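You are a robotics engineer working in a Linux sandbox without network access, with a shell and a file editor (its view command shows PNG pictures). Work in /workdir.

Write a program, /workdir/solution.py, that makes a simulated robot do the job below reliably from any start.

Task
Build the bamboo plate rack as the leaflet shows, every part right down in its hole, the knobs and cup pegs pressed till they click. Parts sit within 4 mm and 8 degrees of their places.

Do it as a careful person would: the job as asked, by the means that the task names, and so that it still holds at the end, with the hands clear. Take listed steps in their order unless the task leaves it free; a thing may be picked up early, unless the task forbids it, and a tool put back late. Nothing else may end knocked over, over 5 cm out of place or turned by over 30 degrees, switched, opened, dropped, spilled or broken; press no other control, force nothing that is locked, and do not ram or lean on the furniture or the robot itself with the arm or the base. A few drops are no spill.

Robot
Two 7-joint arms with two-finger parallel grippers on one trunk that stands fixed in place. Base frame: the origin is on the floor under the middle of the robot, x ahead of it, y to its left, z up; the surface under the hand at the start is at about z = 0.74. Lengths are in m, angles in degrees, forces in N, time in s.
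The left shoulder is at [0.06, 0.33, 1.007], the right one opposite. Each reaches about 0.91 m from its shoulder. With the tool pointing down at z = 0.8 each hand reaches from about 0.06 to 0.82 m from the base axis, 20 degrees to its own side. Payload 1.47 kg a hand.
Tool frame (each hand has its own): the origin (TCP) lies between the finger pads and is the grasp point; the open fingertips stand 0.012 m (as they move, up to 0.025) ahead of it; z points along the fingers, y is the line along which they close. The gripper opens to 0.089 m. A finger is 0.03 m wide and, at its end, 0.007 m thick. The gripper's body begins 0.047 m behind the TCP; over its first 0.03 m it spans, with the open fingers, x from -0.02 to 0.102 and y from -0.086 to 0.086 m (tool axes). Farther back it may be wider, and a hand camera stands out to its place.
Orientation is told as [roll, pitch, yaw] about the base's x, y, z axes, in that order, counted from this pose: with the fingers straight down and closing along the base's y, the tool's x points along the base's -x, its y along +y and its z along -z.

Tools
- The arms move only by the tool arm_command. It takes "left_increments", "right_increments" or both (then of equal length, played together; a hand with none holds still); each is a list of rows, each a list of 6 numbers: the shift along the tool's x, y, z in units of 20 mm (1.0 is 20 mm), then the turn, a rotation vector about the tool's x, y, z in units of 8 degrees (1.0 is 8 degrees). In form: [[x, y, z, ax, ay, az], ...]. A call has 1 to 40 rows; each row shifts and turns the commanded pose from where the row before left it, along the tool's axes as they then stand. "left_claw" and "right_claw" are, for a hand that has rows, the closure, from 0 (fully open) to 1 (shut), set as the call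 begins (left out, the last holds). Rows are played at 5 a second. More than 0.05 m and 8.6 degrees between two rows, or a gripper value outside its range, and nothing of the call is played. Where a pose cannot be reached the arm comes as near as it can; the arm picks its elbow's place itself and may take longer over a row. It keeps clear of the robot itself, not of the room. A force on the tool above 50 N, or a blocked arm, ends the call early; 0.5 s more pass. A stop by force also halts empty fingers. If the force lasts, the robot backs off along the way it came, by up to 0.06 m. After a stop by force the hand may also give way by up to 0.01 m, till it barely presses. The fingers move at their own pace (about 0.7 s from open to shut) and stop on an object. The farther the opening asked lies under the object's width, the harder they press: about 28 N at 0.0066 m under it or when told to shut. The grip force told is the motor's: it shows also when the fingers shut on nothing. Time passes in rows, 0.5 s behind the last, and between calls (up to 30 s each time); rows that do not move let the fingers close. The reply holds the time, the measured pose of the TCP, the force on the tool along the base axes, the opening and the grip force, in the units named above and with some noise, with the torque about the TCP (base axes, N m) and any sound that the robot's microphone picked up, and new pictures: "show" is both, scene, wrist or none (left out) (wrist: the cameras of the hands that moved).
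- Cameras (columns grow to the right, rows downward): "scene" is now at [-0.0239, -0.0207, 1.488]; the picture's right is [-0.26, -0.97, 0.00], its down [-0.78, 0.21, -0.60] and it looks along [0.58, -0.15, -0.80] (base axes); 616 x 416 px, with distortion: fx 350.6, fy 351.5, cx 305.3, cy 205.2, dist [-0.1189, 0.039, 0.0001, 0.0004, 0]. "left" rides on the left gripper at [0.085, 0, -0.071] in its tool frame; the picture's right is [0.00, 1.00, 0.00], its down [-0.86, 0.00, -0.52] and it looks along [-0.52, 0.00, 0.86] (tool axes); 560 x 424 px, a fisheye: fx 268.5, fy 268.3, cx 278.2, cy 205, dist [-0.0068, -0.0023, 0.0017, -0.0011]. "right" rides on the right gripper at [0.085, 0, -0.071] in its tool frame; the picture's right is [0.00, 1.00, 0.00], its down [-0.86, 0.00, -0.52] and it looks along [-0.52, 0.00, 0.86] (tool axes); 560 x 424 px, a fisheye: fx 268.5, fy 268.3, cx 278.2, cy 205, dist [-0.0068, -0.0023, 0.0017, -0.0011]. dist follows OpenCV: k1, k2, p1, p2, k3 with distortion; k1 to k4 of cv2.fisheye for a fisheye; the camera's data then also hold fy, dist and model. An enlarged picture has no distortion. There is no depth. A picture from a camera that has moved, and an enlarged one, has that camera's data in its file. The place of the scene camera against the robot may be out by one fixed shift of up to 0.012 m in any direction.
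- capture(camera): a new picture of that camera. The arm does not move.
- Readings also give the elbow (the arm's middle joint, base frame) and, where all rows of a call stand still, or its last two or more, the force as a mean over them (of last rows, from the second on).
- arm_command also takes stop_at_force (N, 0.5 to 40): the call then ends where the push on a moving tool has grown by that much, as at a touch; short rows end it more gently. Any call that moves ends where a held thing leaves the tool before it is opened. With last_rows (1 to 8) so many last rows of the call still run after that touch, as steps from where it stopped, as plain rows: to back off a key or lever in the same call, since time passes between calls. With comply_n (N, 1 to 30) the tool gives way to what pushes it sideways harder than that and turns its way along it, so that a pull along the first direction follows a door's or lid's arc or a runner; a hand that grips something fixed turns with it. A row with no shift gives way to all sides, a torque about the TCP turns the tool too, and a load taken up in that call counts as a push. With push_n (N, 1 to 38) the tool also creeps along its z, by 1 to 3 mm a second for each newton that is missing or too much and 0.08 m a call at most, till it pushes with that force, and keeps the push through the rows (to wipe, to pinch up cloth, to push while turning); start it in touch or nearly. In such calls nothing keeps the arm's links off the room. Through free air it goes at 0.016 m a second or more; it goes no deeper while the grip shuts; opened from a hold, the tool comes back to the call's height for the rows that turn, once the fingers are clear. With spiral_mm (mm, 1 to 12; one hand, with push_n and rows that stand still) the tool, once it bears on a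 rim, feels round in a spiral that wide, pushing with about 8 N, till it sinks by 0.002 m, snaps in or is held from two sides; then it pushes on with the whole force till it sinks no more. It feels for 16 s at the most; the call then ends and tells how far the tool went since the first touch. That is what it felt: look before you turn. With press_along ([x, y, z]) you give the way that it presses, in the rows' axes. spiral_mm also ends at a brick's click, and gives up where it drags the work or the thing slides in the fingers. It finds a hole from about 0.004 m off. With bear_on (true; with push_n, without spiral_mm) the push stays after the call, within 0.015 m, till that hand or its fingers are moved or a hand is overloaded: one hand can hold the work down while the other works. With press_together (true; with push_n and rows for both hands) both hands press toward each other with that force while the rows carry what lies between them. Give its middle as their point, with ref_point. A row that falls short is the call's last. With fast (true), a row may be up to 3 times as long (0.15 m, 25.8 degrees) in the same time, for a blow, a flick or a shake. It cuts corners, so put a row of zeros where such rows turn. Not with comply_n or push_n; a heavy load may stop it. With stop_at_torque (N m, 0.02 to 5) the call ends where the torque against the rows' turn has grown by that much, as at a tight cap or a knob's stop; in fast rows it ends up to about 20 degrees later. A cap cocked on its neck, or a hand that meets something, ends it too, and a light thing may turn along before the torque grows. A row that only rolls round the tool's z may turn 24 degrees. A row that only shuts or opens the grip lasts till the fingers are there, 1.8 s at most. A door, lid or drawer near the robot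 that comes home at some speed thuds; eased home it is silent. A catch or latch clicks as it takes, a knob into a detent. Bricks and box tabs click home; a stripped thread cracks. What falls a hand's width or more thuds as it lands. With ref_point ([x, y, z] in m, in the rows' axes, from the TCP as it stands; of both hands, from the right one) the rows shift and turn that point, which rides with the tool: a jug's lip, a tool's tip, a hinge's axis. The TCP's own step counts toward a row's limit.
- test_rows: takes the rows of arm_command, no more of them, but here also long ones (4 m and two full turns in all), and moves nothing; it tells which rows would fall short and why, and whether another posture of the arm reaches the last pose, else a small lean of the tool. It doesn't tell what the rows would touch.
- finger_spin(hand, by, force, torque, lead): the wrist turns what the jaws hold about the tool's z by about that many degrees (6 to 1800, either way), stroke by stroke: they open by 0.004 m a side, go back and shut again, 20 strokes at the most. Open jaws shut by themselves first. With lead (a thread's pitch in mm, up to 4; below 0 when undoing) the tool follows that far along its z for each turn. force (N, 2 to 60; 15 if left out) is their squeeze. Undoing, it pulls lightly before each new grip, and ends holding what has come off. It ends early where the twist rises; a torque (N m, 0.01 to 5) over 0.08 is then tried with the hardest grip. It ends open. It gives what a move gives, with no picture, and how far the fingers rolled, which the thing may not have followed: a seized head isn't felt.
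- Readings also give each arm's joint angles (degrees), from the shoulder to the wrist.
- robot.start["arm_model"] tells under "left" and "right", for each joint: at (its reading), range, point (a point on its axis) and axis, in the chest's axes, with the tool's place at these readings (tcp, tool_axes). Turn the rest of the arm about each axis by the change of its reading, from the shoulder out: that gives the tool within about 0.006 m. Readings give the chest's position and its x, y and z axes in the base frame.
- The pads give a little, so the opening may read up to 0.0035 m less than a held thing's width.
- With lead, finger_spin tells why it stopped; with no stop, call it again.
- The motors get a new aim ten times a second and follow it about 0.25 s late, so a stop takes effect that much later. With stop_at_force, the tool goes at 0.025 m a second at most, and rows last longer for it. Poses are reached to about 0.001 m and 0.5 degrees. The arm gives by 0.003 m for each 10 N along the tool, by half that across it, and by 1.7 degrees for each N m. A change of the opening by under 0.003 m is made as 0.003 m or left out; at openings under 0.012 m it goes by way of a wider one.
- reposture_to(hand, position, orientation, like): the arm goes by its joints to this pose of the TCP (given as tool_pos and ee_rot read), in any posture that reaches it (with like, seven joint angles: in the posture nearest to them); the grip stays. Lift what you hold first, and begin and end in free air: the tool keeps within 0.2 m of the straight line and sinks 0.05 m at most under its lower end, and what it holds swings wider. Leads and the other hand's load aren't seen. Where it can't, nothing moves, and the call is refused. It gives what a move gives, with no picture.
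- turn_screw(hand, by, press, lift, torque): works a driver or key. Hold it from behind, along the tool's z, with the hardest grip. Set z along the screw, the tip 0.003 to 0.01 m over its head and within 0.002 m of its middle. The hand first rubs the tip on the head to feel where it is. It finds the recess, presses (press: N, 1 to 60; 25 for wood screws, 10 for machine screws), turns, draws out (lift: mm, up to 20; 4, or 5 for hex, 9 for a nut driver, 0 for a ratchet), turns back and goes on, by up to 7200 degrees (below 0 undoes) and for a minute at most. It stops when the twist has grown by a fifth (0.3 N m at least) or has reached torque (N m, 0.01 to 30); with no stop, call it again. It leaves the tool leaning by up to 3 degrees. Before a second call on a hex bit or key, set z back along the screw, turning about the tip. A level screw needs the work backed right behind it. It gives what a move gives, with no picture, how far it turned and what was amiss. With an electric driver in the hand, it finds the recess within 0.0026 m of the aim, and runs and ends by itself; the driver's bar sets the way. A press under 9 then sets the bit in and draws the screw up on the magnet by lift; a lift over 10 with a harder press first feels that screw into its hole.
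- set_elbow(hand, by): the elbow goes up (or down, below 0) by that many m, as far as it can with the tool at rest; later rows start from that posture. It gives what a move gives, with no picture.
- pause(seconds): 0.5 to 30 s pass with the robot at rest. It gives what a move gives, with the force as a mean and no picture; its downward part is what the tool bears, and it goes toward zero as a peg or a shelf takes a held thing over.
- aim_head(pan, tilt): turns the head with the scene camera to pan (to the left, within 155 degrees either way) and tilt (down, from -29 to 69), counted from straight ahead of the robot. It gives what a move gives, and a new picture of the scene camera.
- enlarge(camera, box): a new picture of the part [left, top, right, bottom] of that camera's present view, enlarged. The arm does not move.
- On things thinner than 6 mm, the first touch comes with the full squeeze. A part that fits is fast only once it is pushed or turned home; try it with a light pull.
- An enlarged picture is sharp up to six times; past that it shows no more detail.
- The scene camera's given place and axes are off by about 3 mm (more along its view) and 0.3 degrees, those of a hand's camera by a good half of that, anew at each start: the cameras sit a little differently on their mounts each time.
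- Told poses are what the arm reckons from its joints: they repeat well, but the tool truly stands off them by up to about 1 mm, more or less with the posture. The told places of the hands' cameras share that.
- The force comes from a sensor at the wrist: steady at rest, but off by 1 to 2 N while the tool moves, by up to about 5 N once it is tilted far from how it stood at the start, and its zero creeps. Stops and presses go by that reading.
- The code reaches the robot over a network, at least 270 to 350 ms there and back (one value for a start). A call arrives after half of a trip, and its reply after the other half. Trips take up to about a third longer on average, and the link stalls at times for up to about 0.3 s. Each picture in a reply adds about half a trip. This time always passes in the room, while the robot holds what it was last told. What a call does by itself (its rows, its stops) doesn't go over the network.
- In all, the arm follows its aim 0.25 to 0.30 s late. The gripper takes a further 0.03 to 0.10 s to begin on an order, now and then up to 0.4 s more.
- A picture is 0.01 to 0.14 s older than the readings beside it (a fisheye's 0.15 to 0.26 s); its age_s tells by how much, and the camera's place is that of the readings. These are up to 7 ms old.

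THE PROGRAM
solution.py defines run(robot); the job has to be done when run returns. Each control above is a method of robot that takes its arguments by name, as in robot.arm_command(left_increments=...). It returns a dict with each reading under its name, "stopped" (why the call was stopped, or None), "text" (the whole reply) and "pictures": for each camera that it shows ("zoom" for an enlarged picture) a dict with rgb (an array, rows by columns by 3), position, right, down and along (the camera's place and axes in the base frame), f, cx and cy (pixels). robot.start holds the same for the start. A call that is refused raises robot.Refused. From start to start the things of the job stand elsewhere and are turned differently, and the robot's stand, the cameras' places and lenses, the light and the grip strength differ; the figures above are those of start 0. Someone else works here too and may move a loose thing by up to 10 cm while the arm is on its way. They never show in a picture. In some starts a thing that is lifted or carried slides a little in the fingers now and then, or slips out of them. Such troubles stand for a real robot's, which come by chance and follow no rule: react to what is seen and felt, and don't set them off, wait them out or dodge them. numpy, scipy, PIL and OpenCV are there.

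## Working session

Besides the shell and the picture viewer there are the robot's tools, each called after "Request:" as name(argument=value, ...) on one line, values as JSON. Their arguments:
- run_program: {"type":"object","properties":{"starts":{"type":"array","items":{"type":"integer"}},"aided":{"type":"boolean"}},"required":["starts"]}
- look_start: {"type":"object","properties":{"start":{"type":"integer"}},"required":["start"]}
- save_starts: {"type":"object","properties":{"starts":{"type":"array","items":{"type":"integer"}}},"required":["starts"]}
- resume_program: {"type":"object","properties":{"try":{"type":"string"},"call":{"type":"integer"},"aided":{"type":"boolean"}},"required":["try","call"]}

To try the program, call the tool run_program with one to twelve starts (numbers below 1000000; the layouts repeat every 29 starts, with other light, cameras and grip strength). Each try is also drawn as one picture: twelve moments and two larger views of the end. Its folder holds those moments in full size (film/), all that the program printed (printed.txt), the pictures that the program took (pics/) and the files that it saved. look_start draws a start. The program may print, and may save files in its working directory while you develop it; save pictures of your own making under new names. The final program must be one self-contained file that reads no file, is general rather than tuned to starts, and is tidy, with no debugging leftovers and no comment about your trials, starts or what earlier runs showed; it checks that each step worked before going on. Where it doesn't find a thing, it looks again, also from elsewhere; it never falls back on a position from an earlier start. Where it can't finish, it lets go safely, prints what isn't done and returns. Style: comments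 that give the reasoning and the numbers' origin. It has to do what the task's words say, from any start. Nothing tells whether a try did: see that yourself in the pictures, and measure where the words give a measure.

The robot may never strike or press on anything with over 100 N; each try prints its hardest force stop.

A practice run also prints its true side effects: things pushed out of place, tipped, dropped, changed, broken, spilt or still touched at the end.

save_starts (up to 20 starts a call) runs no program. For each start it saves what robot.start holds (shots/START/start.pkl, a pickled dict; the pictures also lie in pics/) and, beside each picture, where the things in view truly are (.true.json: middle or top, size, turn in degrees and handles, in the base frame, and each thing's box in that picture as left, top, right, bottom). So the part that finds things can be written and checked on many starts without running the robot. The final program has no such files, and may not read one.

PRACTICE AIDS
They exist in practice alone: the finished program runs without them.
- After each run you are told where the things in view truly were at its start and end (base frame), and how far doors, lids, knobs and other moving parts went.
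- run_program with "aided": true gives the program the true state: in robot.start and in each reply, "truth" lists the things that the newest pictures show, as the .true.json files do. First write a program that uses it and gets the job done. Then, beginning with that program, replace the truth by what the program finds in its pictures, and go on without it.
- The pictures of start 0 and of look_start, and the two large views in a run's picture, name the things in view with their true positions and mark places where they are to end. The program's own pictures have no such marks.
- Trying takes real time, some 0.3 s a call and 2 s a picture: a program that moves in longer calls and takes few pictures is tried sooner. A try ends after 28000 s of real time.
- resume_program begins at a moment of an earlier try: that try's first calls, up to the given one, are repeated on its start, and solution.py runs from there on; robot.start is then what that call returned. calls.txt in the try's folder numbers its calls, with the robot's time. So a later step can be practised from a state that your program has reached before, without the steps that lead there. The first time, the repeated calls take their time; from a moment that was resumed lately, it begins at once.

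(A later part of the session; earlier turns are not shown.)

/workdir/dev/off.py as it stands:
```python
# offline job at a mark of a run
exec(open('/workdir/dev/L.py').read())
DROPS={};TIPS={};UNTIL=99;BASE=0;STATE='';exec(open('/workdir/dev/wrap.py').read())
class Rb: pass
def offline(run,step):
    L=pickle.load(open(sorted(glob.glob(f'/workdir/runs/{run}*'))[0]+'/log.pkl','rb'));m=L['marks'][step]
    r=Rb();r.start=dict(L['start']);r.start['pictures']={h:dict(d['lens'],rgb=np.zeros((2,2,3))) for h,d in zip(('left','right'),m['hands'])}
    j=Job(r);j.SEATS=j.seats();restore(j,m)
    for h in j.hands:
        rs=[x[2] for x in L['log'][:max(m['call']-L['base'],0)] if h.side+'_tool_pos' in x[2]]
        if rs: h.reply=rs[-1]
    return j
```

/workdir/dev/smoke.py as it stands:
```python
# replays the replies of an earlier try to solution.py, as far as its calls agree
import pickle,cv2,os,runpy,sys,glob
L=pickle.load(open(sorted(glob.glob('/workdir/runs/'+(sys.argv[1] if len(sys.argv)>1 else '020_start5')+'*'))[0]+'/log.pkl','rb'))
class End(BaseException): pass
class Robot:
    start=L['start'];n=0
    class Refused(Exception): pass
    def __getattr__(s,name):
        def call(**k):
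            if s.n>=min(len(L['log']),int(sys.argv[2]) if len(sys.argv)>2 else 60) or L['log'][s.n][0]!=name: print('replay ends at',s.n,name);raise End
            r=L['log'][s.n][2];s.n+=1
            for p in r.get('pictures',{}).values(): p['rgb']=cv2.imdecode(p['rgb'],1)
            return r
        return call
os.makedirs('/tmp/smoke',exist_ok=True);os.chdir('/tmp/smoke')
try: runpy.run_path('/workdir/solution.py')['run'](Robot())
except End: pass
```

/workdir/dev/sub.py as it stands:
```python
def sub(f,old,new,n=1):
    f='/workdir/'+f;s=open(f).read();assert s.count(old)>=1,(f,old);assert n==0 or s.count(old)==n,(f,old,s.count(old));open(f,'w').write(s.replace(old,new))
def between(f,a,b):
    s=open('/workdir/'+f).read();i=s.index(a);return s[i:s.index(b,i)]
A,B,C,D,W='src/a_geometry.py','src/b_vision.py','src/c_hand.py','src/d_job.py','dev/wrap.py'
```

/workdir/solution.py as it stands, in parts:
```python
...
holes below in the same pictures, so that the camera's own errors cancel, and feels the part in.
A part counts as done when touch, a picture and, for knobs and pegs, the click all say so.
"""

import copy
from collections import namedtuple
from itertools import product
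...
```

```bash
cd /workdir && sed -n 461,923p src/d_job.py
```

```text
# ----------------------------------------------------------------------------
# The job
# ----------------------------------------------------------------------------

# kind: of the part; parent: what it goes on; local: its pose there
Seat = namedtuple("Seat", "kind parent local")
Plan = namedtuple("Plan", "cost hand part grip turn opening")


class Job(Bench):
    def seats(self):
        """In the leaflet's order. The hoops go from right to left, so that the left hand never
        reaches over one."""
        return ([Seat(POSTS, self.frame, pose(*s, -POSTS.depth)) for s in POST_SEATS]
                + [Seat(RAILS, self.frame, pose(POST_SEATS[0][0], 0, POST_SHOULDER - POSTS.depth))]
                + [Seat(KNOBS, self.rail, pose(*h[:3])) for h in RAIL.post_holes]
                + [Seat(PEGS, self.rail, pose(h[0], h[1], h[2] - PEGS.depth)) for h in RAIL.peg_holes]
                + [Seat(HOOPS, self.frame, pose(*s, -HOOPS.depth)) for s in HOOP_SEATS[::-1]]
                + [Seat(POTS, self.frame, pose(*POT_SEAT, -POTS.depth))])

    def persist(self, action, *arguments, tries=8):
        """Tries an action again and again, each time after looking for what was missed."""
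        for remaining in reversed(range(tries)):
            try:
                return action(*arguments)
            except Trouble as trouble:
                if not remaining:
                    raise
                print(f"Trying again: {trouble}.")
                if trouble.thing is not None:
                    self.persist(self.look_for, trouble.thing, tries=2)

    def fill(self, seat):
        """Goes on from wherever an earlier attempt at this seat ended."""
        part = next((t for t in self.things if t.kind and t.seat is seat), None)
        if part is None:
            # A fallen part comes first. If it is out of reach, it may be free once its likes are gone.
            for _ in range(3):
                fallen = [t for t in self.things if t.kind is seat.kind and t.astray and t.lies]
                ready = any(h.load and not h.load.lies for h in self.hands)
                if ready or not any(self.stand_up(t, seat) for t in fallen):
                    break
            hand = next((h for h in self.hands if h.load), None) or self.take(self.choose(seat))
            part = hand.load
            felt_home = self.put(hand, seat)
            if self.stands(hand, part) and felt_home:
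                return
        self.push_home(part)

    # ---- taking a part ----

    def seat_strains(self, hand, seat, part, grip, higher=0.0):
        """The strain of putting the part in, for each of its turns."""
        kind, T, balls = seat.kind, seat.parent.pose @ seat.local, self.obstacles(part, seat.parent)
        return [strain(hand, T @ turn @ grip.pose, kind.depth + kind.hover + higher, grip.width + 10 * MM, balls)
                for turn in kind.turns]

    def round_about(self, part):
        """The obstacles, with the frame's wood exact: a part may lie hard by it, or between its bars."""
        return np.vstack([self.obstacles(part, self.frame), placed_balls(self.frame.pose, FRAME_WOOD)])

    def way_out(self, part):
        """The lift that frees a part, slanted if it has fallen under the rail or a hoop; or None."""
        lift = np.array([0, 0, part.sunk + 15 * MM])
        if not part.astray or part.sunk:
            return lift
        if not part.lies:                 # it may lean in a hole, where a straight lift would jam it
            lift = part.pose[:3, 2] * (part.kind.depth + 15 * MM)
        own, balls = placed_balls(part.pose, part.balls), self.round_about(part)
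        least = min(gap_between(own, balls), 0) - MM
        for length, slope, way in product(span(0, 0.1, 0.02), (1, 0.4, 0), ring(0, 0, 0, -1, 24)):
            shift = np.r_[lift + length * (way + [0, 0, slope]), 0]
            if headroom(own + shift, self.obstacles(part, self.frame)) > 4 * MM and all(
                    gap_between(own + some, balls) > least for some in span(0 * shift, shift, 5 * MM)):
                return shift[:3]
        return None

    def takes(self, part, grips):
        """Plans for each way that a hand can take the part."""
        balls, lift = self.round_about(part), self.way_out(part)
        if lift is None:
            return
        for hand, grip, turn in product(self.hands, grips, part.kind.turns):
            # The fingers feel for what a fallen part lies on, so they need no room there.
            T = moved(part.pose @ turn @ grip.pose, z=4 * MM * part.lies)
            if T[2, 2] > -np.cos(50 * DEG) or clearance(T, grip.width, balls) < 0:
                continue
            # They come down 18 mm wider than the part, or in a tight spot 5 mm wider.
            cost, opening = min((dislike + strain(hand, T, rise_over(part, T, opening), opening, balls), opening)
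                                for dislike, opening in ((0, grip.width + 18 * MM), (3, grip.width + 5 * MM)))
            if cost < np.inf and lift[:2].any():
                cost = max(cost, *(strain(hand, moved(T, *share * lift), 0, grip.width, balls) for share in (0.5, 1)))
            if cost < np.inf:
                crossing = np.clip(-5 * hand.sign * part.pose[1, 3], -0.5, 1)      # each arm keeps to its side
                failed = sum(np.linalg.norm((T - miss)[:3, 3]) < 7 * MM and abs(T[:3, 1] @ miss[:3, 1]) > 0.9
                             for miss in part.misses)
                yield Plan(cost + crossing + 5 * failed, hand, part, grip, turn, opening)

    def has_way(self, plan):
        _, hand, part, grip, turn, opening = plan
        T = part.pose @ turn @ grip.pose
        return self.route(hand, moved(T, z=rise_over(part, T, opening)), opening)

    def plans(self, part, seat):
        rests = {}
        for plan in self.takes(part, part.kind.grips):
            key = plan.hand, id(plan.grip)
            if key not in rests:
                rests[key] = min(self.seat_strains(plan.hand, seat, part, plan.grip))
            if rests[key] < np.inf:
                yield plan._replace(cost=plan.cost + plan.grip.cost + rests[key])

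    def choose(self, seat):
        """The easiest plan to which the way is clear. Of like parts one that has strayed comes first,
        then the two nearest, so that the camera needn't look past the others."""
        parts = [t for t in self.things if t.kind is seat.kind and t.seat is None]
        others = sorted((t for t in parts if not t.astray), key=lambda t: t.pose[0, 3])
        for some in ([t for t in parts if t.astray and not t.lies], others[:2], others[2:]):
            plans = sorted((plan for part in some for plan in self.plans(part, seat)), key=lambda plan: plan.cost)
            plan = next(filter(self.has_way, plans[:12]), None)
            if plan:
                return plan
        raise Trouble(f"no hand reaches both a {seat.kind.name} and its seat", parts[0])

    def sight(self, hand, part):
        """Measures a part, as it stands on the bench or in its stand, in an enlarged picture."""
        reach, has_front = 12 * MM, len(part.kind.turns) == 2
        view = hand.zoom(extent(part.pose, part.balls, reach))
        view.hidden = self.hider(hand, part, part.parent, floor=part.pose[2, 3] + part.sunk - 0.5 * MM)
        # Moved along itself by one hole, the rail would still match in all but its end holes.
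        fit, *shifted = [Fit([view], part.kind.outline, part.pose @ pose(y=y * MM),
                             (5 * MM, 5 * MM, 0.3 * MM, 0.15 * DEG, 0.15 * DEG, 4 * DEG * has_front),
                             {0: reach, 1: reach, **({5: 5 * DEG} if has_front else {})})
                         for y in [0] + [62, -62] * (part is self.rail)]
        if fit.support < max([0.5] + [other.support - 0.05 for other in shifted]):
            raise Trouble(f"the {part.name} isn't where it was", part)
        if part.parent is not None:       # the stand is where its parts are
            part.parent.pose = level(fit.pose @ inv(part.local), TABLE)
        part.pose = fit.pose

    def take(self, plan):
        _, hand, part, grip, turn, opening = plan
        goal, lift = part.pose @ turn @ grip.pose, self.way_out(part)
        rise = rise_over(part, goal, opening)
        self.travel(hand, moved(goal, z=rise), opening)
        if not part.lies:                 # else it has just been measured
            self.sight(hand, part)
        goal = part.pose @ turn @ grip.pose
        hand.move(moved(goal, z=rise - 8 * MM), step=10 * MM)
        touched = hand.feel(moved(goal, z=-3 * MM), 3) if part.lies else hand.feel(goal, 5, step=5 * MM)
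        before, hand.width = hand.now, grip.width
        blocked = touched and before[2, 3] > goal[2, 3] + 3.5 * MM * part.lies
        if not blocked:
            hand.grip(0)
        if blocked or not hand.holds():
            part.misses.append(goal)
            hand.grip(opening)
            hand.move(moved(goal, z=rise), step=10 * MM)
            raise Trouble(f"the fingers {'were stopped short of' if blocked else 'missed'} the {part.name}", part)
        # The pads centre the part between them; along them it stays where it stood.
        offset = (inv(before) @ goal)[:3, 3] * [1, 0, 1]
        hand.load, hand.held, hand.source = part, pose(*offset) @ inv(grip.pose), moved(part.pose @ turn, *lift)
        hand.move(moved(hand.aim, *lift), step=6 * MM)
        return hand

    # ---- a part that has fallen over ----

    def clearings(self, part, lean):
        """Poses of the part at that lean, in up to three places with room round them."""
        balls, turn = self.obstacles(part), pose(yaw=90 * DEG * (part.kind is HOOPS))
        T = pose(pitch=lean) @ turn @ pose(z=-part.kind.shape.height / 2 * (lean > 60 * DEG))
        T = moved(T, z=TABLE - bottom(T, part.balls))

        def room(own):                    # the bench reaches 35 mm past the things on it; a hoop may overhang
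            outside = (own[:, :2] @ self.ground[:, :2].T + self.ground[:, 2]).max()
            return min(gap_between(own, balls), (0.055 if part.kind is HOOPS else 0.035) - outside)

        places = [level(self.frame.pose, 0) @ pose(x, y) for x in span(-0.16, 0, 0.02) for y in span(-0.3, 0.3, 0.025)]
        poses, used = [], []
        for place in sorted(places, key=lambda place: -room(np.array([[*place[:2, 3], TABLE, 0]]))):
            if len(used) < 3 and all(np.linalg.norm(place - other) > 0.06 for other in used):
                turned = [place @ pose(yaw=yaw * DEG) @ T for yaw in range(0, 360, 15)]
                turned = [option for option in turned if room(placed_balls(option, part.balls)) > 20 * MM]
                poses, used = poses + turned, used + [place] * bool(turned)
        return poses

    def plan_righting(self, part, seat):
        """The plan to take a lying part and the pose to set it down in: upright if any grip
        allows that, else lying as it is but where it is easy to take again; or None."""
        (grips, lean), balls = RIGHTING[part.kind], self.obstacles(part)

        def strain_at(stop, hand, grip):
            return strain(hand, moved(stop @ grip.pose, z=5 * MM), 25 * MM, grip.width + 18 * MM, balls)

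        def onward(hand, grip):           # the hand that stands a hoop up takes it over the others to its seat
            if part.kind is not HOOPS or grip.cost == np.inf:
                return grip.cost
            rolled = grip._replace(pose=rolls(grip.pose)[-1])
            return grip.cost + min(self.seat_strains(hand, seat, part, rolled, HOOP.height))

        def can_roll(plan, stop):
            rolling = part.kind is HOOPS and lean_of(stop) < 45 * DEG
            return not rolling or plan.hand.arm.follows([stop @ grip for grip in rolls(plan.grip.pose)])

        def options():
            best = {}                     # of each grip its easiest turn
            for plan in sorted(self.takes(part, grips), key=lambda plan: plan.cost):
                best.setdefault((plan.hand, id(plan.grip)), plan)
            takes = list(best.values())
            upright = sorted(((plan.cost + onward(plan.hand, plan.grip), plan) for plan in takes), key=itemgetter(0))
            stops = self.clearings(part, lean * DEG)
            yield [(cost + strain_at(stop, plan.hand, plan.grip), plan, stop)
                   for cost, plan in upright[:16] if cost < np.inf for stop in stops]
            seconds = [(hand, grip) for hand in self.hands for grip in grips if not grip.cost]
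            seconds = [second for second in seconds if onward(*second) < np.inf]
            stops = [(stop, min((strain_at(stop, *second) for second in seconds), default=np.inf))
                     for stop in self.clearings(part, 90 * DEG)]
            yield [(plan.cost + later + strain_at(stop, plan.hand, plan.grip), plan, stop)
                   for plan in takes[:20] for stop, later in stops if later < np.inf]

        for some in options():
            for cost, plan, stop in sorted(some, key=itemgetter(0)):
                if cost < np.inf and can_roll(plan, stop) and self.has_way(plan):
                    return plan, stop
        return None

    def stand_up(self, part, seat):
        """Moves a lying part a step nearer to standing; tells whether there was a way to."""
        hand = next((h for h in self.hands if h.load is part), None)
        if hand is not None:              # an earlier attempt broke off on the way
            self.put_back(hand)
        elif righting := self.plan_righting(part, seat):
            plan, stop = righting
            hand = self.take(plan)
            goal = stop @ inv(hand.held)
            self.travel(hand, moved(goal, z=25 * MM))
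            hand.source = moved(stop, z=25 * MM)
            hand.feel(moved(goal, z=-10 * MM), 3)
            if part.kind is HOOPS and lean_of(stop) < 45 * DEG:
                self.roll_round_bar(hand)
                return True
            self.let_go(hand)
        else:
            return False
        self.find_fallen(part)
        return True

    def set_aside(self, hand, why):
        """Sets a badly held part down to be taken anew: in a clearing, or else, as a hoop always,
        where it was taken from."""
        part, balls = hand.load, self.obstacles()
        stops = [stop @ pose(yaw=turn * DEG) for lean in (0, 90) for stop in self.clearings(part, lean * DEG)
                 for turn in HALF_TURNS if part.kind is not HOOPS]
        costs = [strain(hand, moved(stop @ inv(hand.held), z=5 * MM), 25 * MM, hand.width + 18 * MM, balls)
                 for stop in stops]
        if min(costs, default=np.inf) < np.inf:
            hand.source = moved(stops[np.argmin(costs)], z=25 * MM)
        self.put_back(hand)
        part.come_loose(part.pose)
        raise Trouble(f"the {part.name} {why}", part)

    def roll_round_bar(self, hand):
        """A hoop can't stand by itself. So while its feet are pressed on the bench, the hand rolls
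        round its bar. The pads' friction draws the bar up to 5 mm deeper between them, and the
        hand sinks as much."""
        part, hoop = hand.load, hand.aim @ hand.held
        goals = [moved(hoop @ grip, z=-(4 + k / 3) * MM) for k, grip in enumerate(rolls(inv(hand.held)))]
        for k in range(0, len(goals), 4):
            hand.move(*goals[k:k + 4], step=2 * MM)
            hand.held = inv(hand.now) @ hoop
            hand.raise_elbow()
        hand.move(moved(hand.aim, z=30 * MM), step=6 * MM, settle=2)
        part.pose = hoop

    # ---- putting it in ----

    def fit_in_hand(self, hand, views, floor=0.0):
        """Measures how the part sits between the fingers.

        It may have slid along them by some millimetres, and a hoop may have rolled about its
        bar, so fits are begun all along that way. One of them takes the place of the plain fit
        only if it lies on clearly sharper edges. A post or a peg may also have tipped far over
        between the pads; it is then held too loosely to be pushed in.
        """
        kind, T = hand.load.kind, views[-1].told @ inv(hand.mount)
        views = [view.as_from(views[-1], self.hider(hand, hand.load, floor=floor)) for view in views]

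        def sharpness(fit):               # the newest picture counts most
            return np.average([fit.contrast(view) for view in views], weights=range(1, len(views) + 1))

        axes, roll = T @ pose(z=15 * MM), {3: 4 * DEG} if kind is HOOPS else {}
        sigma = (0.7 * MM, 0.3 * MM, 2 * MM, (2 if roll else 0.4) * DEG, 2 * DEG, 0.3 * DEG)
        fits = [Fit(views, kind.outline, T @ hand.held, [0.3 * MM] * 3 + [0.3 * DEG] * 3, axes=axes)]
        fits += [Fit(views, kind.outline, T @ pose(z=slide) @ hand.held, sigma,
                     {0: 3 * MM, 2: 1.5 * MM, 4: 5 * DEG, **roll}, axes) for slide in span(-9 * MM, 9 * MM, 3 * MM)]
        best = max(fits, key=lambda fit: sharpness(fit) + 0.015 * (fit is fits[0]))
        slender, tipped = kind in (POSTS, PEGS), []
        if slender and best.support < 0.75:
            for z, angle, sign in product((15 * MM, 45 * MM), (12, 22, 32, 45, 60), (1, -1)):
                guess = T @ pose(z=z, pitch=sign * angle * DEG) @ pose(z=-z) @ hand.held
                tipped.append(Fit(views, kind.outline, guess, (2 * MM, *sigma[1:]),
                                  {0: 6 * MM, 2: 6 * MM, 4: 5 * DEG}, T @ pose(z=z)))
        # A truly tipped part gains about 0.2 in sharpness, a chance likeness 0.01.
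        tipped = [fit for fit in tipped if fit.support > 0.6 and sharpness(fit) > sharpness(best) + 0.08]
        before, hand.held = hand.held, inv(T) @ max(tipped, key=sharpness, default=best).pose
        if slender and lean_of(inv(before) @ hand.held) > 9 * DEG:
            self.set_aside(hand, "has tipped in the fingers")

    def aim_at_seat(self, hand, seat, turn):
        """Looks from two heights at the part in the hand and at the holes round its seat."""
        kind, parent, local = seat
        holes = Holes(frame_holes() + [(*POT_SEAT, 0, 26 * MM)]) if parent is self.frame else RAILS.outline
        if kind is RAILS:                 # the rail hides the back bar, so go by the hoops' holes
            area = np.array([[0.01, 0.08, 0], [0.01, -0.08, 0], [-0.07, 0, 0]])
        else:
            area = np.vstack([ring(*local[:2, 3], local[2, 3] + kind.depth, 0.03, 8),
                              holes.points[np.linalg.norm(holes.points[:, :2] - local[:2, 3], axis=1) < 0.075]])
        area, views = apply(parent.pose, area), []
        for height in (25 * MM, 0):
            self.travel(hand, moved(parent.pose @ local @ turn @ inv(hand.held), z=kind.depth + kind.hover + height))
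            views.append(hand.zoom(np.vstack([area, extent(hand.now @ hand.held, hand.load.balls, 6 * MM)])))
            views[-1].hidden = self.hider(hand, parent, self.frame)
        self.fit_in_hand(hand, views)
        fit = Fit(views, holes, level(parent.pose, parent.pose[2, 3]),
                  (3 * MM, 3 * MM, 0.4 * MM, 0.1 * DEG, 0.1 * DEG, 0.5 * DEG),
                  {0: 7 * MM, 1: 7 * MM}, axes=pose(*area.mean(axis=0)))
        if fit.support < 0.5:
            raise Trouble("the rack isn't where it was", self.frame)
        parent.pose = fit.pose

    def put(self, hand, seat):
        """Feels the held part into its seat and lets go; tells whether it was felt to be home."""
        part, kind = hand.load, seat.kind
        strains = self.seat_strains(hand, seat, part, Grip(inv(hand.held), hand.width))

        def goal(height=0.0):
            return moved(seat.parent.pose @ seat.local @ turn @ inv(hand.held), z=height)

        def gap():
            return hand.now[2, 3] - goal()[2, 3]

        for cost, turn in sorted(zip(strains, kind.turns), key=itemgetter(0)):
            if cost < np.inf and self.route(hand, goal(kind.depth + kind.hover + 25 * MM)):
                break
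        else:
            self.set_aside(hand, "has no way to its seat as it is held")
        for attempt in range(3):
            self.aim_at_seat(hand, seat, turn)
            hand.clicked = False
            hand.move(goal(kind.depth + 8 * MM), step=6 * MM, settle=1)
            hand.feel(goal(-16 * MM), 9)
            # A spiral may tip a tall part in the fingers, so that gets a second look first.
            if gap() > (3 * MM if kind is HOOPS else kind.catch) and (attempt or kind is HOOPS):
                hand.spiral((3 + attempt) * MM)
            if kind is PEGS and gap() < kind.catch:
                hand.press(goal(), 20, lambda: hand.clicked or gap() < -1.5 * MM)
            if kind.clicks and not hand.clicked:      # it may have slid up the fingers instead
                view = hand.zoom(extent(hand.now @ hand.held, part.balls, 6 * MM))
                self.fit_in_hand(hand, [view], floor=seat.parent.pose[2, 3] + RAIL.height - MM)
            if hand.clicked and kind.clicks or gap() < kind.catch:
                break
            hand.move(moved(hand.aim, z=kind.depth + kind.hover - gap()), step=4 * MM)
        else:
            if kind is not HOOPS:         # which would miss the holes of its stand as well
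                self.set_aside(hand, "doesn't go in")
            raise Trouble("the hoop doesn't go in")
        felt_home = hand.clicked if kind.clicks else abs(gap()) < 2 * MM
        part.stand_in(seat.parent, seat.local @ turn, kind.depth)
        part.seat, part.astray, hand.load, opening = seat, False, None, hand.width + 10 * MM
        hand.grip(opening)
        hand.move(moved(hand.aim, z=rise_over(part, hand.aim, opening)), step=12 * MM, settle=3)
        return felt_home

    def stands(self, hand, part):
        """Whether a new picture shows the part in its seat. Its play lets it lean by up to 4 degrees."""
        kind, view = part.kind, hand.zoom(extent(part.pose, part.balls, 6 * MM))
        rim = part.pose @ pose(z=0 if kind in (RAILS, KNOBS) else kind.depth)
        view.hidden = self.hider(hand, part, part.parent, self.frame, floor=rim[2, 3] - 0.5 * MM)
        leans = {POSTS: (3, 4), HOOPS: (3,), PEGS: (3, 4)}.get(kind, ())
        fit = Fit([view], kind.outline, part.pose, (MM, MM, MM, 2 * DEG, 2 * DEG, 0.3 * DEG),
                  {k: 4 * DEG for k in leans} or {0: 2 * MM, 1: 2 * MM}, axes=rim)
        if fit.support > 0.5 and kind is not RAILS:
            part.pose = fit.pose
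        return fit.support > 0.5

    def push_home(self, part):
        """Presses a part down with the fingertips, and hears or feels whether it is then home.

        The pads alone hold only about 14 N along a part, and a knob's snap takes more.
        """
        kind, balls = part.kind, self.obstacles(part, part.parent)
        seated = part.parent.pose @ part.seat.local
        top = level(part.pose @ pose(z=kind.shape.height), seated[2, 3] + kind.shape.height)

        def cost(hand, T):                # the hand that is there already has just measured the part
            way = untwist(inv(hand.aim) @ T)
            return (strain(hand, moved(T, z=MM), kind.depth + 20 * MM, kind.spread, balls)
                    + 6 * np.linalg.norm(way[:3]) + 0.3 * np.linalg.norm(way[3:]))

        hand, goal = min(((h, top @ turn @ push) for h in self.hands for push in kind.pushes for turn in kind.turns),
                         key=lambda option: cost(*option))
        above = moved(goal, z=kind.depth + 8 * MM)
        self.travel(hand, moved(above, z=12 * MM), kind.spread)
        hand.grip(kind.spread)
        hand.clicked = False
        if hand.feel(moved(goal, z=-10 * MM), 4):
            hand.press(goal, 35 if kind.clicks else 12, lambda: kind.clicks and hand.clicked)
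        height = hand.now[2, 3] - goal[2, 3]
        hand.move(above, step=6 * MM)
        # The fingertips give, so a part that is home reads up to 3 mm low.
        if not (kind.clicks and hand.clicked or -6 * MM < height < 2 * MM):
            part.come_loose(level(part.pose, seated[2, 3] + max(height, 0)), max(kind.depth - height, 0))
            raise Trouble(f"the {kind.name} isn't right down")

    # ---- the end ----

    def let_go(self, hand):
        part, hand.load = hand.load, None
        part.pose = hand.aim @ hand.held
        hand.grip(hand.width + 10 * MM)
        back = hand.aim @ pose(z=-25 * MM)            # a leaning part slides off the lower finger
        hand.move(back, moved(back, z=rise_over(part, back, hand.opening)), step=8 * MM)

    def put_back(self, hand):
        """Sets a held part down where it was taken from, or else right below."""
        part = hand.load
        try:
            self.travel(hand, hand.source @ inv(hand.held))
        except Trouble:
            pass
        hand.feel(moved(hand.aim, z=TABLE - 5 * MM - bottom(hand.aim @ hand.held, part.balls)), 5)
        self.let_go(hand)

    def clear_hands(self):
        for hand in self.hands:
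            if hand.load is not None:
                self.put_back(hand)
        for hand in self.hands:
            self.go(hand, self.rest(hand))


def run(robot):
    job, done = Job(robot), 0
    seats = job.seats()
    try:
        job.survey()
        for hand in (job.right, job.left):
            job.persist(job.calibrate, hand)
        for seat in seats:
            job.persist(job.fill, seat)
            done += 1
    except (Trouble, robot.Refused) as trouble:
        print(f"Stopped: {trouble}.")
    try:
        job.clear_hands()
    except (Trouble, robot.Refused) as trouble:
        print(f"The hands aren't clear: {trouble}.")
    if done < len(seats):
        print("Not fitted:", ", ".join(seat.kind.name for seat in seats[done:]))
    else:
        print("The rack is built.")
```

```bash
cd /workdir && python3 - <<'E'
exec(open('/workdir/dev/sub.py').read())
sub(A,'''A part counts as done when touch, a picture and, for knobs and pegs, the click all say so.
"""''','''A part counts as done when touch, a picture and, for knobs and pegs, the click all say so.

A thing that isn't where it was is looked for again. A part that has fallen is found by its colour
and stood up in a clear place; one that has tipped in the fingers is set down and taken anew.
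"""''')
sub(D,'''    except (Trouble, robot.Refused) as trouble:
        print(f"Stopped: {trouble}.")''','''    except Exception as trouble:          # whatever it is, a held part still has to be set down
        print(f"Stopped: {trouble}.")''')
E
python3 build.py && python3 dev/smoke.py 2>&1 | tail -2; python3 build.py final; python3 -m pyflakes solution.py 2>&1 | head; awk 'length>120' solution.py | wc -l; grep -n -i -E "open\(|pickle|start [0-9]|trial|truth|debug" solution.py; tail -22 solution.py
```

```text
replay ends at 40 arm_command
 t=80
python3.13: No module named pyflakes
0
486:        trials = np.stack([g.ravel() for g in grid], axis=1)
487:        score = np.zeros(len(trials))
490:            for k in range(0, len(trials), 4000):
491:                at = pixels[some] + np.einsum("pij,tj->tpi", motion[some], trials[k:k + 4000])
494:        self.change = trials[score.argmax()]


def run(robot):
    job, done = Job(robot), 0
    seats = job.seats()
    try:
        job.survey()
        for hand in (job.right, job.left):
            job.persist(job.calibrate, hand)
        for seat in seats:
            job.persist(job.fill, seat)
            done += 1
    except Exception as trouble:          # whatever it is, a held part still has to be set down
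        print(f"Stopped: {trouble}.")
    try:
        job.clear_hands()
    except (Trouble, robot.Refused) as trouble:
        print(f"The hands aren't clear: {trouble}.")
    if done < len(seats):
        print("Not fitted:", ", ".join(seat.kind.name for seat in seats[done:]))
    else:
        print("The rack is built.")
```

```bash
cd /workdir && sed -i 's/\btrials\b/changes/g' src/b_vision.py && awk 'length>120' src/*.py | wc -l; python3 build.py && python3 dev/smoke.py 2>&1 | tail -2
```

```text
0
replay ends at 40 arm_command
 t=80
```

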